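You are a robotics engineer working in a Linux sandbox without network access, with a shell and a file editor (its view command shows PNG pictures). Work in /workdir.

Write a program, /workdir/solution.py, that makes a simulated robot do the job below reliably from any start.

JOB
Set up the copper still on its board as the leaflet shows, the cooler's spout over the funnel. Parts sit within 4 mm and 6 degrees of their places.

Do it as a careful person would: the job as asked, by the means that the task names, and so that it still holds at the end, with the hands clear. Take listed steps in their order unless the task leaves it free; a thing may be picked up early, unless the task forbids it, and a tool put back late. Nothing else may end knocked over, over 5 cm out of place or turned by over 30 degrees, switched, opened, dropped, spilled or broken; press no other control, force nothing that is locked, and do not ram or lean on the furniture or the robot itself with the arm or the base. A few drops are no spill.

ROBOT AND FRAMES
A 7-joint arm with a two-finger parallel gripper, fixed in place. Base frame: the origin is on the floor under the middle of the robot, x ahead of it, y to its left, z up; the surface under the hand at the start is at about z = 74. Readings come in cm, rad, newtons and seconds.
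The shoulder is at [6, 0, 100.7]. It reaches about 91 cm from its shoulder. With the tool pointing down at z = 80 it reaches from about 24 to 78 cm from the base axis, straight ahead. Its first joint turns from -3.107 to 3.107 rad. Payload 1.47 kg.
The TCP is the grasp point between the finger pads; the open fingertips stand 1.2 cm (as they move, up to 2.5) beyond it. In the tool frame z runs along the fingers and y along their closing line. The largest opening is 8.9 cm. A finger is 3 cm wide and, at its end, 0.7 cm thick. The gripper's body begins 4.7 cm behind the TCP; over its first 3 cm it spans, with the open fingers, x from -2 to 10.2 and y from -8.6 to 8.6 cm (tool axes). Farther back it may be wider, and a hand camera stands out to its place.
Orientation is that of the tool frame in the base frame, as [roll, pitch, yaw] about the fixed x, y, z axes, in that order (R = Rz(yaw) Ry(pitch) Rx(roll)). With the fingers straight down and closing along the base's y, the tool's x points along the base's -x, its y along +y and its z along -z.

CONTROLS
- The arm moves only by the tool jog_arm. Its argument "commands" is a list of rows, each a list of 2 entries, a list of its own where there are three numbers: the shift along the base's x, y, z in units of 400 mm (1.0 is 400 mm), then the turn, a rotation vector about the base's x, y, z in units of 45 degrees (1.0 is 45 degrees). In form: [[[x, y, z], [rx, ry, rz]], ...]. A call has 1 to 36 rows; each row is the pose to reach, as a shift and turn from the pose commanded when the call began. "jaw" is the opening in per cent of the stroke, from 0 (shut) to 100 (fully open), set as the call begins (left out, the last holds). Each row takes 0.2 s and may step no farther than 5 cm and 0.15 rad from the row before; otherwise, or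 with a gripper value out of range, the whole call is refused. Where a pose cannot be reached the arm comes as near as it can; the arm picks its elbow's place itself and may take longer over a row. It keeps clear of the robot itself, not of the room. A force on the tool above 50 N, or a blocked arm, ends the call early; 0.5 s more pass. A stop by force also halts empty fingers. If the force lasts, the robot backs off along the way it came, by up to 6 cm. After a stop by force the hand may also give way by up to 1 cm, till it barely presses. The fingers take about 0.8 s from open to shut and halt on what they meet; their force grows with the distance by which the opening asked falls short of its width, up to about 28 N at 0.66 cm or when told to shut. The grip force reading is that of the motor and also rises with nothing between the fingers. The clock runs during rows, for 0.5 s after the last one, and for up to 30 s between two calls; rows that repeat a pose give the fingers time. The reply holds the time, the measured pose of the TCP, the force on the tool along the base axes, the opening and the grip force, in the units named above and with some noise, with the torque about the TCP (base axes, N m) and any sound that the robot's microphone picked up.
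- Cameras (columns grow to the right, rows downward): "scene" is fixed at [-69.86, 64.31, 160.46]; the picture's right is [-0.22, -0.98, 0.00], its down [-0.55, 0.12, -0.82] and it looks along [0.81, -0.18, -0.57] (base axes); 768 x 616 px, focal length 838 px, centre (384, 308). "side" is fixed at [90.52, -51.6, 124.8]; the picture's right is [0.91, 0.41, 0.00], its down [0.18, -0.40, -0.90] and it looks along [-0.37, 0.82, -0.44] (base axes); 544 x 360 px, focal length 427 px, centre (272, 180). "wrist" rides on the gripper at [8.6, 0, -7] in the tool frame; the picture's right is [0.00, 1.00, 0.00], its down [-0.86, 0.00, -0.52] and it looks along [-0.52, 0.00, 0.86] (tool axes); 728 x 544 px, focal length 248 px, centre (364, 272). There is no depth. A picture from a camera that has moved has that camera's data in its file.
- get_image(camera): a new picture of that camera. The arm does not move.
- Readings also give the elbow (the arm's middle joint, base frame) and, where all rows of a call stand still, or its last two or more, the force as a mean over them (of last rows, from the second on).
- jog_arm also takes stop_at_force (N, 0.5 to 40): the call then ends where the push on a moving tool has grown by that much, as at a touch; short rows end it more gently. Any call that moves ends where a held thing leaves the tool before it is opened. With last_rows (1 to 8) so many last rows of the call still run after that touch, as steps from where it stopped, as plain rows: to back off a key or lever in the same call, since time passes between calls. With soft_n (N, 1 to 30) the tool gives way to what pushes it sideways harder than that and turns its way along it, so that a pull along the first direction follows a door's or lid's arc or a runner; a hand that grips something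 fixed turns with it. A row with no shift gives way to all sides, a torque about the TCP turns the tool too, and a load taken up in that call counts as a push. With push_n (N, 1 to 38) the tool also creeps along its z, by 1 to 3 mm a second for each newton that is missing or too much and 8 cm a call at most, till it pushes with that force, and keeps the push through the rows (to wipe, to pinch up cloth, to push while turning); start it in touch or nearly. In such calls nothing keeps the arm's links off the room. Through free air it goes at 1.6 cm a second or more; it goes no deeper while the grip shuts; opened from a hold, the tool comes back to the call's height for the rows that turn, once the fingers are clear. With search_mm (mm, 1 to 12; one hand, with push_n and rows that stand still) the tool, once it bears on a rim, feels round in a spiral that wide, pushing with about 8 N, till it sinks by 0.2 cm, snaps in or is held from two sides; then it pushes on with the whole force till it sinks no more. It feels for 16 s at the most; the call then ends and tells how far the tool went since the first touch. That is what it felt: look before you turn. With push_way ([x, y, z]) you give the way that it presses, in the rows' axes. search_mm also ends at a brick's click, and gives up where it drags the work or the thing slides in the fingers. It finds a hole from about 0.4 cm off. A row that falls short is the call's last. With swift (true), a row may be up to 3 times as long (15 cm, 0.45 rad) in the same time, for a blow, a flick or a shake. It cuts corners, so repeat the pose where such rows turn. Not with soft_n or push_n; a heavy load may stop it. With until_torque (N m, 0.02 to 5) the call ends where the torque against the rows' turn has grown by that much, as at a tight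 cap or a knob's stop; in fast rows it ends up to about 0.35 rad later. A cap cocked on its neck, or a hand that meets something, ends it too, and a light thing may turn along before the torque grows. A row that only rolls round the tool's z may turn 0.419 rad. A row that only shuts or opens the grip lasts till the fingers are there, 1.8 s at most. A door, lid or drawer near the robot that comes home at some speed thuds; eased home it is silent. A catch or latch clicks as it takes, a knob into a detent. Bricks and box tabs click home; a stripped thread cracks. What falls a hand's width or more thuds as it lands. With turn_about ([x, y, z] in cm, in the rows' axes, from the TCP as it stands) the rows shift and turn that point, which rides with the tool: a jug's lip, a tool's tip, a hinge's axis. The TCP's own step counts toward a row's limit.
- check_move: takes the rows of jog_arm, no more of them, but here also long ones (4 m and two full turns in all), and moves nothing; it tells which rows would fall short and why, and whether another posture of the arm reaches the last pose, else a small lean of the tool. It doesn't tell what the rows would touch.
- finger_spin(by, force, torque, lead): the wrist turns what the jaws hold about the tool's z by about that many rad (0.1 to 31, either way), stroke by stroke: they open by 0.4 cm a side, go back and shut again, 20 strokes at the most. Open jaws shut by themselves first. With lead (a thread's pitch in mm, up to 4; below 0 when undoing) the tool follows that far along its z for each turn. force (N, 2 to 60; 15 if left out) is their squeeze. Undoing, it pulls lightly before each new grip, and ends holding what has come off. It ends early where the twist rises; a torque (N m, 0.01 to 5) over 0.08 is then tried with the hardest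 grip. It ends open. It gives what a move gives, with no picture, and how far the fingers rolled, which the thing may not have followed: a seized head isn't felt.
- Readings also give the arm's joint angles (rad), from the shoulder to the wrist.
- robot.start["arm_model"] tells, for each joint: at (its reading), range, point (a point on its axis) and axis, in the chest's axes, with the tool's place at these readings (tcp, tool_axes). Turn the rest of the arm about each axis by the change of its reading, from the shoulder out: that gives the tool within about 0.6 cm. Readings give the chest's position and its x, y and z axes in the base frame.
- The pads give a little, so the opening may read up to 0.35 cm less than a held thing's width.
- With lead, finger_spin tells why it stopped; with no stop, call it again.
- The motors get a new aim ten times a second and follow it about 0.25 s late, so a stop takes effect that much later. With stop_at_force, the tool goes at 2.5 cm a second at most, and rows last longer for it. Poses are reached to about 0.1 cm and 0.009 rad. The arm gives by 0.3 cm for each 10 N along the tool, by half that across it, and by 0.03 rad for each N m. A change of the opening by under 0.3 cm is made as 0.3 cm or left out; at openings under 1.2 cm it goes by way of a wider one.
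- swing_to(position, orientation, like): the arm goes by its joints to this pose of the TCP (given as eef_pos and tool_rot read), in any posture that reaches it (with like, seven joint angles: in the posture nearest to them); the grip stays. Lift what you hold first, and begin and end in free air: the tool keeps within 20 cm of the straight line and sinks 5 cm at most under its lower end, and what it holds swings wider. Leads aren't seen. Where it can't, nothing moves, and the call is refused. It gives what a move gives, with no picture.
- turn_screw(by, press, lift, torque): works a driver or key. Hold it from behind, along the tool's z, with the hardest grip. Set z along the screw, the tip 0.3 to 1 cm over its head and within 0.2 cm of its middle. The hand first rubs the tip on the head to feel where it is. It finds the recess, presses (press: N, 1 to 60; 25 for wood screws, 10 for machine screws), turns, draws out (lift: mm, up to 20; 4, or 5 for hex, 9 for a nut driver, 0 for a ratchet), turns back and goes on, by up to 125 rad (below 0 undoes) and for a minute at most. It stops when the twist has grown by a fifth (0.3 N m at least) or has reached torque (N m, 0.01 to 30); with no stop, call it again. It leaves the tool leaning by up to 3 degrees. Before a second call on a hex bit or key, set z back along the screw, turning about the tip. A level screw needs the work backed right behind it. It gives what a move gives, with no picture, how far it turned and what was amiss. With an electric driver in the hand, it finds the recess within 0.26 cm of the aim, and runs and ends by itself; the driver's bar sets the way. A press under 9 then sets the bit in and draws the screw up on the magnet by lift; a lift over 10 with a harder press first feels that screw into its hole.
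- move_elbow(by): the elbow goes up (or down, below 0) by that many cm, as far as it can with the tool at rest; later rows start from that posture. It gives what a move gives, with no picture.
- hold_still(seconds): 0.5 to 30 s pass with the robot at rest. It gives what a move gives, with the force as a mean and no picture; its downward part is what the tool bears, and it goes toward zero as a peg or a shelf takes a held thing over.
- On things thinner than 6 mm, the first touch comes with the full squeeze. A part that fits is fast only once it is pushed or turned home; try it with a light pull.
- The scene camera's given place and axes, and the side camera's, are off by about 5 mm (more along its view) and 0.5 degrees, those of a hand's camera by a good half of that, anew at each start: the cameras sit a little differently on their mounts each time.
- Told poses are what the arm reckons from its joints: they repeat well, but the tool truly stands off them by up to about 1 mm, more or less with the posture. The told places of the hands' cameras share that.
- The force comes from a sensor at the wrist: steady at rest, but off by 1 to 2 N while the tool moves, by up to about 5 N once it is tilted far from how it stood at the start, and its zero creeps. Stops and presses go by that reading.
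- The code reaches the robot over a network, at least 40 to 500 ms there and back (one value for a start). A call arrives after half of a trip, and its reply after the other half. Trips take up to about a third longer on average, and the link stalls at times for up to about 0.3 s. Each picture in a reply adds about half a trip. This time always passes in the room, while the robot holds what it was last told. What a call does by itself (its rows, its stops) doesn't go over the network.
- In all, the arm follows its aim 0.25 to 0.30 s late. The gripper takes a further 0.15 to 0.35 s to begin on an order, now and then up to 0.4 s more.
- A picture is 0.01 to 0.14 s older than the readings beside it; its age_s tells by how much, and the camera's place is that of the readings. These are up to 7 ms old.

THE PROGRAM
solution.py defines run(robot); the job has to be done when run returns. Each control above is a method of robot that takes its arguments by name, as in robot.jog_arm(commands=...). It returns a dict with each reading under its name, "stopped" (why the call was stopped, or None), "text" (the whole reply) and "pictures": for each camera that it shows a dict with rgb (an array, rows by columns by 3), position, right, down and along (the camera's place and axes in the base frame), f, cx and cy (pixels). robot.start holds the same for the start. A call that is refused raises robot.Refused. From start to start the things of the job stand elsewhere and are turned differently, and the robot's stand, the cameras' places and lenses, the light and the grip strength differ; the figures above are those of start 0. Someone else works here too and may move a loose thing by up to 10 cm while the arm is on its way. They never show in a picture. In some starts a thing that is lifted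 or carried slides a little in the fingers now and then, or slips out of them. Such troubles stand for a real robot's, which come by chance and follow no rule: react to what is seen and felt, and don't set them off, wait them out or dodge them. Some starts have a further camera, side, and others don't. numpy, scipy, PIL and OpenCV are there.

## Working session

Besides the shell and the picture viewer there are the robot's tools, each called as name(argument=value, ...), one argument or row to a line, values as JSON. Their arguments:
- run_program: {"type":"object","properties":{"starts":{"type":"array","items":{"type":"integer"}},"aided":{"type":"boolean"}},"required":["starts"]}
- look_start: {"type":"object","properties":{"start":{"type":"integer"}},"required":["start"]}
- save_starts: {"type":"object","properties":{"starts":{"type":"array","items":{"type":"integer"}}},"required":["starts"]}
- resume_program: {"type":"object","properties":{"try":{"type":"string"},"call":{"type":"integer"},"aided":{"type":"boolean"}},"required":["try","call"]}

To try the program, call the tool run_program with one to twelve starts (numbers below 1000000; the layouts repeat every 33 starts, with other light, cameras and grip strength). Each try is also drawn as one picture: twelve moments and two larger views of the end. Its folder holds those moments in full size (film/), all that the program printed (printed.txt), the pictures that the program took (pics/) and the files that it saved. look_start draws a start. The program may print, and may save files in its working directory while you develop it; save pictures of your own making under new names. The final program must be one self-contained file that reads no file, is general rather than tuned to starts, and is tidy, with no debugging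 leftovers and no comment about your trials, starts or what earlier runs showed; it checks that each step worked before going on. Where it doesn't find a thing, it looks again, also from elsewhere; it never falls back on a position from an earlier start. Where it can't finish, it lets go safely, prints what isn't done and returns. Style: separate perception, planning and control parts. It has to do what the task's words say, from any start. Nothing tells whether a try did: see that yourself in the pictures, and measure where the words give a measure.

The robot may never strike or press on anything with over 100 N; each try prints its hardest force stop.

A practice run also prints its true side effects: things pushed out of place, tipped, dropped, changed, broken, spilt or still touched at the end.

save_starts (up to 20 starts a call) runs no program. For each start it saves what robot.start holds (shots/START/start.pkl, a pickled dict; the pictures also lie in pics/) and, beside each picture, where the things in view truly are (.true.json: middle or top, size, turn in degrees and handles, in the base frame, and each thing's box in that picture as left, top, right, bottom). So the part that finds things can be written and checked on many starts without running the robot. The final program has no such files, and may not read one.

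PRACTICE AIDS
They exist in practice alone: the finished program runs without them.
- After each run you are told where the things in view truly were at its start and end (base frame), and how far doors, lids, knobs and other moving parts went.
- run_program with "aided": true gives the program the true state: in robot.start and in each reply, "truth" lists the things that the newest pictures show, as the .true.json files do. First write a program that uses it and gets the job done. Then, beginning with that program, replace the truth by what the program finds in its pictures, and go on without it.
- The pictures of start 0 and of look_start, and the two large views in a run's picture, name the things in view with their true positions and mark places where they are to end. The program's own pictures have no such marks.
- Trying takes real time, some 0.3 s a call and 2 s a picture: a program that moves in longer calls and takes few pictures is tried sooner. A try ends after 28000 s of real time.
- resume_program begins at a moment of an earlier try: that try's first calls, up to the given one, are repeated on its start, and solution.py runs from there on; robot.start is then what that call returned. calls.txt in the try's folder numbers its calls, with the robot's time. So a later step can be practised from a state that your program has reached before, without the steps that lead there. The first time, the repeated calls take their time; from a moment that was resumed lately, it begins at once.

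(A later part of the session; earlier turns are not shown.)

```bash
cd /workdir; ls; wc -l src/*; cat build.sh
```

```text
build.sh
dev
pics
runs
shots
solution.py
src
start0
   360 src/a_head.py
   254 src/b_shapes.py
   141 src/c_hand.py
   367 src/d_see.py
   369 src/e_find.py
   439 src/f_plan.py
   485 src/g_control.py
  2415 total
#!/bin/bash
# usage: build.sh [extra dev files...]
cd /workdir; cat src/[a-z]_*.py "$@" > solution.py; python3 -m py_compile solution.py && rm -rf __pycache__
```

```bash
cd /workdir; cat src/a_head.py src/b_shapes.py src/c_hand.py
```

```text
"""Sets up the copper still on its board, in the order of the leaflet.

Lengths are in cm and angles in rad. A pose is a 4 x 4 matrix; a part's own frame has its
origin in the middle of its foot and z along its axis. The file has five sections: geometry,
the parts, perception, planning and control.
"""
from copy import copy
from dataclasses import dataclass, replace
from functools import cached_property

import cv2
import numpy as np
from scipy.ndimage import maximum_filter
from scipy.spatial.transform import Rotation

# ======================================================================================
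# Geometry
# ======================================================================================

UP = np.array([0.0, 0.0, 1.0])
BENCH = 74.0


def rot_x(a):
    c, s = np.cos(a), np.sin(a)
    return np.array([[1, 0, 0], [0, c, -s], [0, s, c]])


def rot_y(a):
    c, s = np.cos(a), np.sin(a)
    return np.array([[c, 0, s], [0, 1, 0], [-s, 0, c]])


def rot_z(a):
    c, s = np.cos(a), np.sin(a)
    return np.array([[c, -s, 0], [s, c, 0], [0, 0, 1]])


def rot_of(vector):
    return cv2.Rodrigues(np.asarray(vector, float))[0]


def vector_of(rotation):
    return Rotation.from_matrix(rotation).as_rotvec()


def pose(place=(0, 0, 0), rotation=None):
    result = np.eye(4)
    result[:3, 3] = place
    if rotation is not None:
        result[:3, :3] = rotation
    return result


def poses(places, rotations):
    result = np.tile(np.eye(4), (len(places), 1, 1))
    result[:, :3, 3], result[:, :3, :3] = places, rotations
    return result


def inverse(frame):
    back = frame[:3, :3].T
    return pose(-back @ frame[:3, 3], back)


def apply(frame, points):
    return np.asarray(points, float) @ frame[:3, :3].T + frame[:3, 3]


def apply_each(frames, points):
    """The same points in each of many frames."""
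    return points @ frames[..., :3, :3].swapaxes(-1, -2) + frames[..., None, :3, 3]


def shifted(frames, by):
    result = np.array(frames) + np.zeros(np.shape(by)[:-1] + (1, 1))
    result[..., :3, 3] += by
    return result


def turned(frame, rotation, pivot):
    """The frame after a turn about a point, both given in the outer frame."""
    return pose(pivot + rotation @ (frame[:3, 3] - pivot), rotation @ frame[:3, :3])


def unit(vectors):
    return vectors / np.maximum(np.linalg.norm(vectors, axis=-1, keepdims=True), 1e-9)


def wrap(angle, period=2 * np.pi):
    return (angle + period / 2) % period - period / 2


def heading(vector):
    return float(np.arctan2(vector[1], vector[0]))


def yaw_of(frame):
    return heading(frame[:3, 0])


def lean_of(frame):
    return float(np.arccos(np.clip(frame[2, 2], -1, 1)))


def is_tipped(frame):
    return lean_of(frame) > 0.5


def rotation_between(a, b):
    axis = np.cross(a, b)
    return rot_of(unit(axis) * np.arctan2(np.linalg.norm(axis), a @ b))


def spread(count):
    """Evenly spaced fractions strictly between 0 and 1."""
    count = max(1, int(round(count)))
    return (np.arange(count) + 0.5) / count


def grid(*axes):
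    return np.stack(np.meshgrid(*axes, indexing='ij'), -1).reshape(-1, len(axes))


def steps(reach, step):
    count = int(round(reach / step))
    return np.arange(-count, count + 1) * step


def circle(radius, height, count):
    a = 2 * np.pi * spread(count)
    return np.c_[radius * np.cos(a), radius * np.sin(a), np.full(len(a), height)]


def outline_of(places):
    return cv2.convexHull(np.float32(places[:, :2]))[:, 0]


def depth_in(outline, places):
    """For each place, how far it lies inside a convex outline."""
    sides = unit(np.roll(outline, -1, 0) - outline)
    offsets = places[:, None, :2] - outline
    return (sides[:, 0] * offsets[..., 1] - sides[:, 1] * offsets[..., 0]).min(1)


def along_outline(outline, spacing):
    corners = np.array(outline, float)
    return np.vstack([np.linspace(a, b, int(np.ceil(np.linalg.norm(b - a) / spacing)), endpoint=False)
                      for a, b in zip(corners, np.roll(corners, -1, 0))])


class Lathe:
    """A turned solid. Its profile runs up the outside and back down the inside.

    A profile point is (radius, height, colour of the face that follows[, 'edge']).
    """

    CELL = 0.02

    def __init__(self, profile, at=(0, 0, 0), outlined=True):
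        self.rz = np.array([p[:2] for p in profile], float)
        self.colours = [p[2] for p in profile]
        self.creases = [p[:2] for p in profile if len(p) > 3]
        self.at = np.array(at, float)
        self.outlined = outlined
        self.steps = np.roll(self.rz, -1, 0) - self.rz
        self.normals = unit(self.steps[:, ::-1] * [1, -1])
        raster = np.zeros((self.rz.max(0)[::-1] / self.CELL).astype(int) + 4, np.uint8)
        cv2.fillPoly(raster, [np.round((self.rz / self.CELL + [0, 1]) * 16).astype(np.int32)], 1, shift=4)
        outside, inside = (cv2.distanceTransform(r, cv2.DIST_L2, cv2.DIST_MASK_PRECISE) for r in (1 - raster, raster))
        self.raster = (outside - np.maximum(inside - 1, 0)) * self.CELL

    def distance(self, points):
        p = points - self.at
        col = (np.hypot(p[..., 0], p[..., 1]) / self.CELL + 0.5).astype(int)
        row = (p[..., 2] / self.CELL + 1.5).astype(int)
        rows, cols = self.raster.shape
        near_row, near_col = np.clip(row, 0, rows - 1), np.minimum(col, cols - 1)
        within = self.raster[near_row, near_col]
        return np.where(within < 0, within, np.hypot(within, self.CELL * np.hypot(row - near_row, col - near_col)))

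    def edges(self, eye, spacing):
        points, tangents = [np.zeros((0, 3))], [np.zeros((0, 3))]
        for radius, height in self.creases:
            ring = circle(radius, height, max(8, 2 * np.pi * radius / spacing))
            points.append(ring)
            tangents.append(np.c_[-ring[:, 1], ring[:, 0], 0 * ring[:, 0]] / radius)
        if self.outlined:
            p, t = self._contour(eye - self.at, spacing)
            points.append(p)
            tangents.append(t)
        return np.vstack(points) + self.at, np.vstack(tangents)

    def _contour(self, eye, spacing):
        """Where the line of sight grazes the rounded outside."""
        top = int(np.argmax(self.rz[:, 1]))
        faces = [i for i in range(top) if self.steps[i, 1] > 0.05]
        normals = self.normals[faces]
        ends = []
        for k, i in enumerate(faces):
            pair = []
            for j in (k - 1, k + 1):
                smooth = 0 <= j < len(faces) and abs(faces[j] - i) == 1 and normals[j] @ normals[k] > 0.85
                pair.append(unit(normals[j] + normals[k]) if smooth else normals[k])
            ends.append(pair)
        share = np.linspace(0, 1, 25)[None, :, None]
        ends = np.array(ends)
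        normal = ends[:, :1] * (1 - share) + ends[:, 1:] * share
        r, z = np.moveaxis(self.rz[faces][:, None] + self.steps[faces][:, None] * share, -1, 0)
        cosine = (normal[..., 0] * r - normal[..., 1] * (eye[2] - z)) / (
            normal[..., 0] * max(np.hypot(eye[0], eye[1]), 1e-3))
        grazed = np.abs(cosine) < 1
        points, tangents = [], []
        for side in (-1, 1):
            a = heading(eye) + side * np.arccos(np.clip(cosine, -1, 1))
            curve = np.stack([r * np.cos(a), r * np.sin(a), z], -1)
            length = np.linalg.norm(np.diff(curve, axis=1), axis=-1) * (grazed[:, 1:] & grazed[:, :-1])
            count = np.floor(np.cumsum(length) / spacing + 0.5)
            chosen = (np.diff(count, prepend=0) > 0).reshape(length.shape)
            outward = np.stack([normal[..., 0] * np.cos(a), normal[..., 0] * np.sin(a), normal[..., 1]], -1)
            points.append(curve[:, 1:][chosen])
            tangents.append(unit(np.cross(outward[:, 1:][chosen], points[-1] - eye)))
        return np.vstack(points), np.vstack(tangents)

    def skin(self, spacing):
        for start, step, normal, colour in zip(self.rz, self.steps, self.normals, self.colours):
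            if colour:
                for share in spread(np.linalg.norm(step) / spacing):
                    radius, height = start + share * step
                    ring = circle(radius, height, max(3, 2 * np.pi * radius / spacing))
                    yield ring + self.at, ring * [1, 1, 0] / radius * normal[0] + UP * normal[1], colour


class Tube:
    """A round tube along a line of points."""

    def __init__(self, line, radius, colour):
        self.line, self.radius, self.colour = np.array(line, float), radius, colour

    def distance(self, points):
        nearest = np.full(points.shape[:-1], np.inf)
        for start, step in zip(self.line, np.diff(self.line, axis=0)):
            share = np.clip((points - start) @ step / (step @ step), 0, 1)
            nearest = np.minimum(nearest, np.linalg.norm(points - start - share[..., None] * step, axis=-1))
        return nearest - self.radius

    def _axis(self, spacing):
        steps = np.diff(self.line, axis=0)
        run = np.r_[0, np.cumsum(np.linalg.norm(steps, axis=1))]
        at = spread(run[-1] / spacing) * run[-1]
        index = np.searchsorted(run, at) - 1
        along = unit(steps)[index]
        return self.line[index] + along * (at - run[index])[:, None], along

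    def edges(self, eye, spacing):
        axis, along = self._axis(spacing)
        side = self.radius * unit(np.cross(along, axis - eye))
        return np.vstack([axis + side, axis - side]), np.vstack([along, along])

    def skin(self, spacing):
        axis, along = self._axis(spacing)
        first = unit(np.cross(along, [0.01, 1, 0.01]))
        for normal in (first, -first, np.cross(along, first), -np.cross(along, first)):
            yield axis + self.radius * normal, normal, self.colour


class Block:
    """A box, given by two opposite corners and a turn about the origin.

    `edged` names the edges that show in a picture: 'all', 'top' or 'upright'.
    """

    def __init__(self, low, high, colour, edged='all', rotation=np.eye(3)):
        self.low, self.size = np.array(low, float), np.subtract(high, low)
        self.colour, self.edged, self.rotation = colour, edged, rotation

    def distance(self, points):
        beyond = np.abs(points @ self.rotation - self.low - self.size / 2) - self.size / 2
        return np.linalg.norm(np.maximum(beyond, 0), axis=-1) + np.minimum(beyond.max(-1), 0)

    def _point(self, shares):
        return (self.low + self.size * shares) @ self.rotation.T

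    def edges(self, eye, spacing):
        points, tangents = [], []
        for axis in {'all': (0, 1, 2), 'top': (0, 1), 'upright': (2,)}[self.edged]:
            share = spread(self.size[axis] / spacing)
            for corner in ((0, 1), (1, 1)) if self.edged == 'top' else ((0, 0), (0, 1), (1, 0), (1, 1)):
                points.append(self._point(np.insert(np.tile(np.array(corner, float), (len(share), 1)), axis, share, 1)))
                tangents.append(np.tile(self.rotation[:, axis], (len(share), 1)))
        return np.vstack(points), np.vstack(tangents)

    def skin(self, spacing):
        for axis in range(3):
            flat = grid(*[spread(self.size[k] / spacing) for k in range(3) if k != axis])
            for side in (0, 1):
                normal = self.rotation[:, axis] * (2 * side - 1)
                yield self._point(np.insert(flat, axis, side, 1)), np.tile(normal, (len(flat), 1)), self.colour


class Shape:
    """The solids of one thing, and what an eye sees of them."""

    def __init__(self, *solids):
        self.solids = solids
        self._skins = {}
        points = self.skin(0.5)[0]
        self.middle = (points.min(0) + points.max(0)) / 2
        self.size = float(np.linalg.norm(points - self.middle, axis=1).max()) + 0.2
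        self.grain = max(float(np.sqrt(len(points) / 1600)), 0.24)

    def skin(self, spacing):
        """Points spread over the surface, with their normals and colour names."""
        if spacing not in self._skins:
            patches = [patch for solid in self.solids for patch in solid.skin(spacing)]
            self._skins[spacing] = (np.vstack([p[0] for p in patches]), np.vstack([p[1] for p in patches]),
                                    np.concatenate([[p[2]] * len(p[0]) for p in patches]))
        return self._skins[spacing]

    def distance(self, points):
        return np.min([solid.distance(points) for solid in self.solids], axis=0)

    @cached_property
    def body_and_limbs(self):
        """The round solids and the others, as two shapes."""
        return [Shape(*[solid for solid in self.solids if isinstance(solid, Lathe) == kind]) for kind in (True, False)]

    def marks(self, frames):
        """Numbers that differ between two poses by about as far as the shape's points do."""
        return np.concatenate([apply_each(frames, self.middle[None])[..., 0, :],
                               0.6 * self.size * frames[..., :3, 0], 0.4 * self.size * frames[..., :3, 2]], axis=-1)

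    def hides(self, points, eye, step=0.12):
        """For each point, whether the shape lies between it and the eye."""
        sight = unit(eye - points)
        closest = ((self.middle - points) * sight).sum(1)
        miss = np.linalg.norm(points + closest[:, None] * sight - self.middle, axis=1)
        near = np.flatnonzero((miss < self.size) & (closest > -self.size))
        hidden = np.zeros(len(points), bool)
        if len(near):
            first = np.maximum(closest[near] - self.size, 0.1)
            run = first[:, None] + np.arange(0, 2 * self.size, max(step, self.size / 60))
            probes = points[near, None] + run[..., None] * sight[near, None]
            hidden[near] = (self.distance(probes) < -0.015).any(1)
        return hidden

    def outline(self, eye, spacing):
        """The visible edge points and their tangents."""
        found = [solid.edges(eye, spacing) for solid in self.solids]
        points, tangents = np.vstack([f[0] for f in found]), np.vstack([f[1] for f in found])
        seen = ~self.hides(points, eye)
        return points[seen], tangents[seen]

    def faces(self, eye, spacing):
        """The visible skin points and their colour names."""
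        points, normals, colours = self.skin(spacing)
        facing = (normals * unit(eye - points)).sum(1)
        chosen = np.flatnonzero(facing > 0.1 + 0.9 * (np.arange(len(points)) * 0.618 % 1) ** 2)
        chosen = chosen[~self.hides(points[chosen], eye, 0.2)]
        return points[chosen], colours[chosen]


# ======================================================================================
# The parts
# ======================================================================================

E = 'edge'
LEGS = np.radians([45, 135, 225, 315])


def board_ring(along, inner, outer):
    return Lathe([(inner - 0.15, 1.6, None), (outer, 1.6, None), (outer, 2.2, 'brass', E), (inner, 2.2, None, E)],
                 at=(along, 0, 0), outlined=False)


def rack_hole(along, radius):
    return Lathe([(0, 1.5, None), (radius, 1.5, None), (radius, 1.6, None, E), (0, 1.6, None)], at=(along, 0, 0), outlined=False)
< truncated lines 378-437 >
...ne)], at=(-9.75, 0, 0)),
        Lathe([(0, 0, None), (0.6, 0, None), (0.6, 1.2, None), (1.15, 1.2, 'brass', E), (1.15, 1.65, 'brass', E), (0, 1.65, None)], at=(9.75, 0, 0), outlined=False)),
    'thermometer': Shape(Lathe([
        (0, 0, 'steel'), (0.38, 0, 'steel'), (0.38, 1.6, 'steel'), (0.75, 1.6, 'steel'), (0.75, 2.4, 'steel'),
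        (1.6, 2.4, 'steel', E), (1.6, 3.5, 'steel', E), (1.42, 3.53, 'white', E), (0, 3.53, None)])),
    'cradle': Shape(Block((-8.1, -1.6, -0.4), (8.3, 1.6, 0.4), 'oak', 'top'),
                    Block((-11.4, -1.6, -0.4), (-8.1, 1.6, 7.0), 'oak'),
                    Block((8.3, -1.6, -0.4), (11.5, 1.6, 1.2), 'oak', 'top')),
    'rack': Shape(Block((-7.5, -2, 0), (7.5, 2, 1.6), 'oak', 'top'), rack_hole(-5, 0.7), rack_hole(0, 0.42), rack_hole(5, 0.9)),
    'leaflet': Shape(Block((-21.1, 0, -0.2), (21.1, 30.0, 0.1), 'paper', 'top', rot_x(np.radians(60.5)))),
}

# Mean and spread of log(red / green), log(blue / green) and log(brightness), less those of the bench.
COLOURS = {
    'bench': ((0.0, 0.0, -0.1), (0.035, 0.035, 0.3)),
    'beech': ((0.25, -0.45, 0.38), (0.07, 0.08, 0.35)),
    'brass': ((0.25, -0.65, -0.4), (0.13, 0.28, 0.55)),
    'deep brass': ((0.5, -1.25, -1.05), (0.1, 0.27, 0.35)),
    'glinting brass': ((0.04, -0.22, 0.78), (0.05, 0.1, 0.22)),
    'clay': ((0.49, -0.37, 0.15), (0.07, 0.08, 0.3)),
    'copper': ((0.54, -0.45, -0.7), (0.2, 0.27, 0.55)),
    'cotton': ((0.08, -0.16, 0.35), (0.045, 0.08, 0.3)),
    'glass': ((-0.07, 0.1, -0.4), (0.08, 0.08, 0.35)),
    'iron': ((0.04, -0.01, -0.8), (0.05, 0.05, 0.28)),
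    'lavender': ((0.13, 0.29, 0.0), (0.06, 0.1, 0.45)),
    'lining': ((0.28, -0.17, -0.95), (0.17, 0.14, 0.45)),
    'oak': ((0.4, -0.38, -0.15), (0.06, 0.09, 0.38)),
    'paper': ((0.04, -0.07, 0.7), (0.07, 0.09, 0.3)),
    'steel': ((0.0, 0.0, -0.3), (0.06, 0.06, 0.6)),
    'white': ((0.03, -0.05, 0.62), (0.06, 0.08, 0.35)),
    'wood': ((0.43, -0.37, -0.5), (0.07, 0.11, 0.3)),
}

SPINS = 24
PLACE_TOLERANCE = 0.4
TURN_TOLERANCE = np.radians(4.5)


@dataclass
class Grip:
    """Where a part is held: the pads, `width` apart, bear along the line `band` between them.

    `fold` tells how many turns about its axis leave the part the same, `spins` at how many it can
    be taken, from `phase` on, and `rolls` how the hand may lean sideways. A band off the axis means
    that the fingers pinch a wall. With `deeper`, they go on by up to that much, until they touch.
    """
    width: float
    band: tuple
    fold: int = SPINS
    spins: int = SPINS
    phase: float = 0.0
    rolls: tuple = (0,)
    roll_axis: tuple = (1, 0, 0)
    deeper: float = 0.0

    @property
    def pinch(self):
        return self.band[0][1] != 0


def across(radius, low, high):
    return Grip(2 * radius, ((0, 0, low), (0, 0, high)))


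@dataclass(eq=False)
class Step:
    """One step of the leaflet: `part` is lowered by `entry` into its place on `base`.

    `place` is given in the board's frame. `play` is how far the part can be off its base's axis.
    `spare` is a second grip, for a part that has fallen over. A step with a `spot` sets the part
    aside there instead.
    """
    part: str
    base: str
    place: tuple
    entry: float
    grip: Grip
    play: float = 0.0
    spare: Grip = None
    spot: np.ndarray = None

    @property
    def rise(self):
        """How high over its place the part is lined up."""
        return self.entry + 2.0

    @property
    def bases(self):
        return () if self.spot is not None else (self.base, 'coil') if self.part == 'pipe' else (self.base,)

    def aside(self, spot):
        return replace(self, entry=1.5, spot=spot)


STILL, COOLER, RECEIVER = -12.5, 7.0, 15.7
STEPS = [
    Step('burner', 'board', (STILL, 0, 1.6), 0.6, across(2.5, 0.3, 2.5)),
    Step('wick', 'burner', (STILL, 0, 4.4), 1.4, across(1.1, 1.4, 2.4)),
    Step('stand', 'board', (STILL, 0, 1.6), 6.3, Grip(1.9, ((0, 4.65, 7.2), (0, 4.65, 7.8)), fold=4, spins=4, phase=LEGS[0], rolls=(-0.045,))),
    Step('dish', 'stand', (STILL, 0, 8.8), 0.6, Grip(1.15, ((0, 5.1, 0.88), (0, 5.62, 1.9)), rolls=(-0.47,), deeper=0.5)),
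    Step('pot', 'dish', (STILL, 0, 9.8), 1.0, across(2.95, 7.1, 8.4), play=0.2),
    Step('column', 'pot', (STILL, 0, 17.0), 1.1, across(2.9, 1.2, 5.8)),
    Step('basket', 'column', (STILL, 0, 18.6), 4.2, across(0.7, 4.6, 5.8)),
    Step('helmet', 'column', (STILL, 0, 21.6), 3.0, across(1.15, 5.9, 7.4)),
    Step('flask', 'board', (RECEIVER, 0, 1.6), 0.6, across(1.2, 4.3, 5.6)),
    Step('funnel', 'flask', (RECEIVER, 0, 5.7), 1.5, across(2.2, 3.0, 3.8), spare=across(0.82, 0, 1.5)),
    Step('pedestal', 'board', (COOLER, 0, 1.6), 0.6, across(4.0, 8.1, 9.2)),
    Step('bucket', 'pedestal', (COOLER, 0, 10.2), 0.6, Grip(0.7, ((0, 4.2, 6.0), (0, 4.4, 8.6)), fold=1, rolls=(-0.08,))),
    Step('coil', 'bucket', (COOLER, 0, 11.3), 7.6, across(1.15, 9.7, 11.6)),
    Step('pipe', 'helmet', ((STILL + COOLER) / 2, 0, 21.7), 1.2,
         Grip(1.2, ((-2.6, 0, 10.4), (1.4, 0, 9.53)), fold=1, spins=1,
              rolls=tuple(np.radians([0, 15, -15, 30, -30, 45, -45])), roll_axis=(0.977, 0, -0.213)),
         spare=Grip(1.2, ((0, -9.75, 2.2), (0, -9.73, 4.5)), fold=1, spins=1, phase=np.pi / 2)),
    Step('thermometer', 'pipe', (STILL, 0, 30.75), 1.6, across(1.6, 2.4, 3.5), spare=across(0.38, 0, 1.6)),
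]
STEP_OF = {step.part: step for step in STEPS}


def has_yaw(name):
    return name not in STEP_OF or STEP_OF[name].grip.fold < SPINS


def rests_of(name):
    """The poses in which a part can lie on a level top when it is not upright."""
    points = SHAPES[name].skin(0.25)[0]
    leans = np.radians(np.arange(-180 * has_yaw(name), 182, 2))
    ups = np.c_[0 * leans, np.sin(leans), np.cos(leans)]
    heights = -(points @ ups.T).min(0)
    found = []
    for shift in (0, -0.4, 0.4):
        weight_height = heights + ups @ (points.mean(0) + shift * UP)
        for index in np.flatnonzero(maximum_filter(-weight_height, 9, mode='mirror') == -weight_height):
            if all(abs(wrap(leans[index] - other)) > 0.2 for other in [0, *leans[found]]):
                found.append(index)
    return [pose(heights[index] * UP, rot_x(leans[index])) for index in found]


def on_side(name):
    """The pose of a part that is laid down with its axis level."""
    return pose(-SHAPES[name].skin(0.25)[0][:, 1].min() * UP, rot_x(np.pi / 2))


def seat_of(step, things):
    """Where a part has to go, given where the things under it truly are."""
    if step.spot is not None:
        return step.spot
    seat = things['board'] @ pose(step.place)
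    if step.part == 'pipe':
        head, foot = apply(things['helmet'], [0, 0, 7.4]), apply(things['coil'], [0, 0, 11.6])
        return pose(np.r_[(head + foot)[:2] / 2, seat[2, 3]], rot_z(heading(foot - head)))
    if step.base != 'board':
        socket = apply(things[step.base], np.subtract(step.place, STEP_OF[step.base].place))
        off = (socket - seat[:3, 3])[:2]
        seat[:2, 3] += unit(off) * max(0.0, np.linalg.norm(off) - step.play)
    return seat


def misfit(step, things):
    """How far a part is from its place, as a share of what is allowed."""
    if any(name not in things for name in (step.part, 'board', *step.bases)):
        return np.inf
    error = inverse(seat_of(step, things)) @ things[step.part]
    turn = abs(yaw_of(error)) if step.grip.fold == 1 else 0.0
    return max(np.linalg.norm(error[:3, 3]) / PLACE_TOLERANCE, max(lean_of(error), turn) / TURN_TOLERANCE)


def has_seat(step, things):
    """Whether all that bears a part is about in its place."""
    return 'board' in things and all(base == 'board' or misfit(STEP_OF[base], things) < 3 for base in step.bases)


def steps_left(things, lenient=()):
    """The steps whose parts are not in place, or rest on parts that are not."""
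    left = []
    for step in STEPS:
        if misfit(step, things) > 1 + (step.part in lenient) or any(other.part in step.bases for other in left):
            left.append(step)
    return left


# ======================================================================================
# The robot
# ======================================================================================

FULL_OPENING = 8.88
PAD_HALF_WIDTH = 1.5
PAD_LENGTH = 3.6
CAMERA_PLACE = np.array([8.6, 0.0, -7.0])
CAMERA_SIGHT = np.array([-0.516, 0.0, 0.857])
DOWN = np.diag([1.0, -1.0, -1.0])

SHOULDER = np.array([6.0, 0.0, 100.7])
LINKS = np.array([[0, 0, 0], [0, 0, 0], [0, 0, 29.3], [5.25, 0, 0], [-7.75, 0, 34.25], [0, 0, 0], [-7.6, 0, 9.7]])
FLANGE_TO_TCP = 15.0
JOINT_LOW = np.array([-2.95, -1.9, -2.9, 0.56, -2.9, -1.55, -2.95])
JOINT_HIGH = np.array([2.95, 1.95, 2.9, 3.1, 2.9, 3.0, 2.95])
WRIST_FLIP = 2.0


def fingertip(opening):
    """How far beyond the TCP the fingers end; they swing on links as they close."""
    return float(np.sqrt(5.5 ** 2 - (opening / 2 - 0.9) ** 2) - 3.0)


def prism(half_width, outline):
    """The corners of a plate whose outline is given in the tool's y and z."""
    return np.array([(x, y, z) for x in (-half_width, half_width) for y, z in outline])


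def finger_outlines(opening):
    """One finger and its links, as seen along the tool's x."""
    y, z = opening / 2, fingertip(opening)
    return ([(y, z), (y + 0.7, z), (y + 1.25, z - PAD_LENGTH), (y, z - PAD_LENGTH)],
            [(y - 0.1, z - PAD_LENGTH), (y + 1.7, z - 3.7), (y + 4.2, z - 6.6), (y + 4.2, z - 8.0),
             (4.0, -9.5), (1.0, -7.0), (max(y - 1.2, 0), z - 4.8)])


def finger_solids(opening):
    """Both fingers and their links, each solid as a set of corners."""
    return [prism(PAD_HALF_WIDTH, outline) * [1, side, 1] for side in (-1, 1) for outline in finger_outlines(opening)]


def finger_points(opening, links=True):
    """Points on the fingers' surface, in the tool frame."""
    finger, link = finger_outlines(opening)
    points = [(x, y, z) for x in (-1.5, -0.5, 0.5, 1.5) for y, z in along_outline(finger, 0.95)]
    if links:
        points += [(x, y, z) for x in (-1.5, 0, 1.5) for y, z in along_outline(link, 1.6)]
    return np.vstack([points, np.multiply(points, [1, -1, 1])])


def box_points(low, high, spacing=1.6):
    points = grid(*[np.linspace(a, b, int(np.ceil((b - a) / spacing)) + 1) for a, b in zip(low, high)])
    return points[(np.isclose(points, low) | np.isclose(points, high)).any(1)]


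BODY_POINTS = np.vstack([box_points((-2.6, -5.1, -10), (2.6, 5.1, -4.7), 1.8), box_points((-5.7, -2, -12), (-3, 2, -8), 2.0),
                         box_points((7.5, -1.5, -10), (10.9, 1.5, -5.8), 1.7), box_points((4, -1.5, -13), (8, 1.5, -10), 3.0)])


def forward(joints):
    """For rows of joint angles: the tool's pose, and a point on and the axis of each joint."""
    rotation = np.tile(np.eye(3), (len(joints), 1, 1))
    place = np.tile(SHOULDER, (len(joints), 1))
    points, axes = [], []
    for index, link in enumerate(LINKS):
        place = place + rotation @ link
        a, b, about = (2, 0, 1) if index % 2 else (0, 1, 2)
        cos, sin = np.cos(joints[:, index, None]), np.sin(joints[:, index, None])
        first, second = rotation[:, :, a].copy(), rotation[:, :, b].copy()
        rotation[:, :, a], rotation[:, :, b] = cos * first + sin * second, cos * second - sin * first
        points.append(place)
        axes.append(rotation[:, :, about].copy())
    tools = poses(place + FLANGE_TO_TCP * rotation[:, :, 2], rotation * [-1, -1, 1])
    return tools, np.stack(points, 1), np.stack(axes, 1)


def arm_spheres(joints):
    """Spheres that enclose the arm behind the gripper: their middles for each row, and their radii."""
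    _, points, axes = forward(joints)
    elbow, wrist, flange = points[:, 3], points[:, 5], points[:, 6]
    spheres = [(flange + along * axes[:, 6], 4.6) for along in (3, -1, -5, -9)]
    spheres += [(wrist + aside * axes[:, 5], 5.2) for aside in (-4.5, 0, 4.5)]
    spheres += [(wrist - back * axes[:, 4] + aside * axes[:, 5], 5.0) for back in (6, 12) for aside in (-3, 3)]
    spheres += [(wrist - back * axes[:, 4], 5.2) for back in (17, 22, 27)]
    spheres += [(elbow + aside * axes[:, 3], 7.5) for aside in (-4, 4)]
    spheres += [((elbow + wrist - 27 * axes[:, 4]) / 2, 7.0), ((elbow + 2 * points[:, 2] + SHOULDER) / 4, 7.5)]
    return np.stack([s[0] for s in spheres], 1), np.array([s[1] for s in spheres])


def solve_joints(tools, joints, rounds, ease=np.ones(7)):
    """Moves rows of joint angles toward the tool poses by least squares; also tells which got there."""
    low, high = np.minimum(JOINT_LOW, joints), np.maximum(JOINT_HIGH, joints)
    for remaining in range(rounds, -1, -1):
        now, points, axes = forward(joints)
        turn = vector_of(tools[:, :3, :3] @ now[:, :3, :3].swapaxes(1, 2))
        error = np.c_[(tools[:, :3, 3] - now[:, :3, 3]) / 30, turn]
        reached = np.linalg.norm(error, axis=1) < 0.003
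        if reached.all() or not remaining:
            return joints, reached
        motion = np.concatenate([np.cross(axes, now[:, None, :3, 3] - points) / 30, axes], 2) * ease[:, None]
        step = (motion @ np.linalg.solve(motion.swapaxes(1, 2) @ motion + 0.002 * np.eye(6), error[..., None]))[..., 0] * ease
        joints = np.clip(joints + step / np.maximum(1, np.abs(step).max(1, keepdims=True) / 0.4), low, high)


def usual_joints(tools):
    """Joint angles for the tool poses with the elbow up; also tells which poses are in reach."""
    offset = tools[:, :3, 3] - 12 * tools[:, :3, 2] - SHOULDER
    joints = np.tile([0, 0.3, 0, 1.6, 0, 1.1, 0], (len(tools), 1))
    joints[:, 0] = np.arctan2(offset[:, 1], offset[:, 0])
    rest = forward(joints)[0][:, :3, :3].swapaxes(1, 2) @ tools[:, :3, :3]
    joints[:, 6] = np.arctan2(rest[:, 1, 0] - rest[:, 0, 1], rest[:, 0, 0] + rest[:, 1, 1])
    return solve_joints(tools, np.clip(joints, JOINT_LOW, JOINT_HIGH), 24, np.array([1, 1, 0.25, 1, 1, 1, 1]))


def joints_along(tools, start):
    """The joint angles with which the arm follows a path, or None where it cannot."""
    track = [np.asarray(start, float)[None]]
    for tool in tools:
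        joints, reached = solve_joints(tool[None], track[-1], 12)
        if not reached[0] or np.abs(joints - track[-1]).max() > 0.5 or abs(joints[0, 4]) > WRIST_FLIP:
            return None
        track.append(joints)
    return np.vstack(track[1:])


def to_polar(tool):
    """A tool pose as seen from the shoulder: bearing, distance, height, twist and two angles of lean."""
    offset = tool[:3, 3] - SHOULDER
    attitude = rot_z(-heading(offset)) @ tool[:3, :3] @ DOWN
    lean = rotation_between(UP, attitude[:, 2])
    twist = yaw_of(lean.T @ attitude)
    return np.r_[heading(offset), np.hypot(*offset[:2]), tool[2, 3], twist, (rot_z(-twist) @ vector_of(lean))[:2]]


def from_polar(polar):
    bearing, distance, height, twist, *lean = polar
    place = np.r_[SHOULDER[:2] + distance * np.array([np.cos(bearing), np.sin(bearing)]), height]
    return pose(place, rot_z(bearing + twist) @ rot_of([*lean, 0]) @ DOWN)
```

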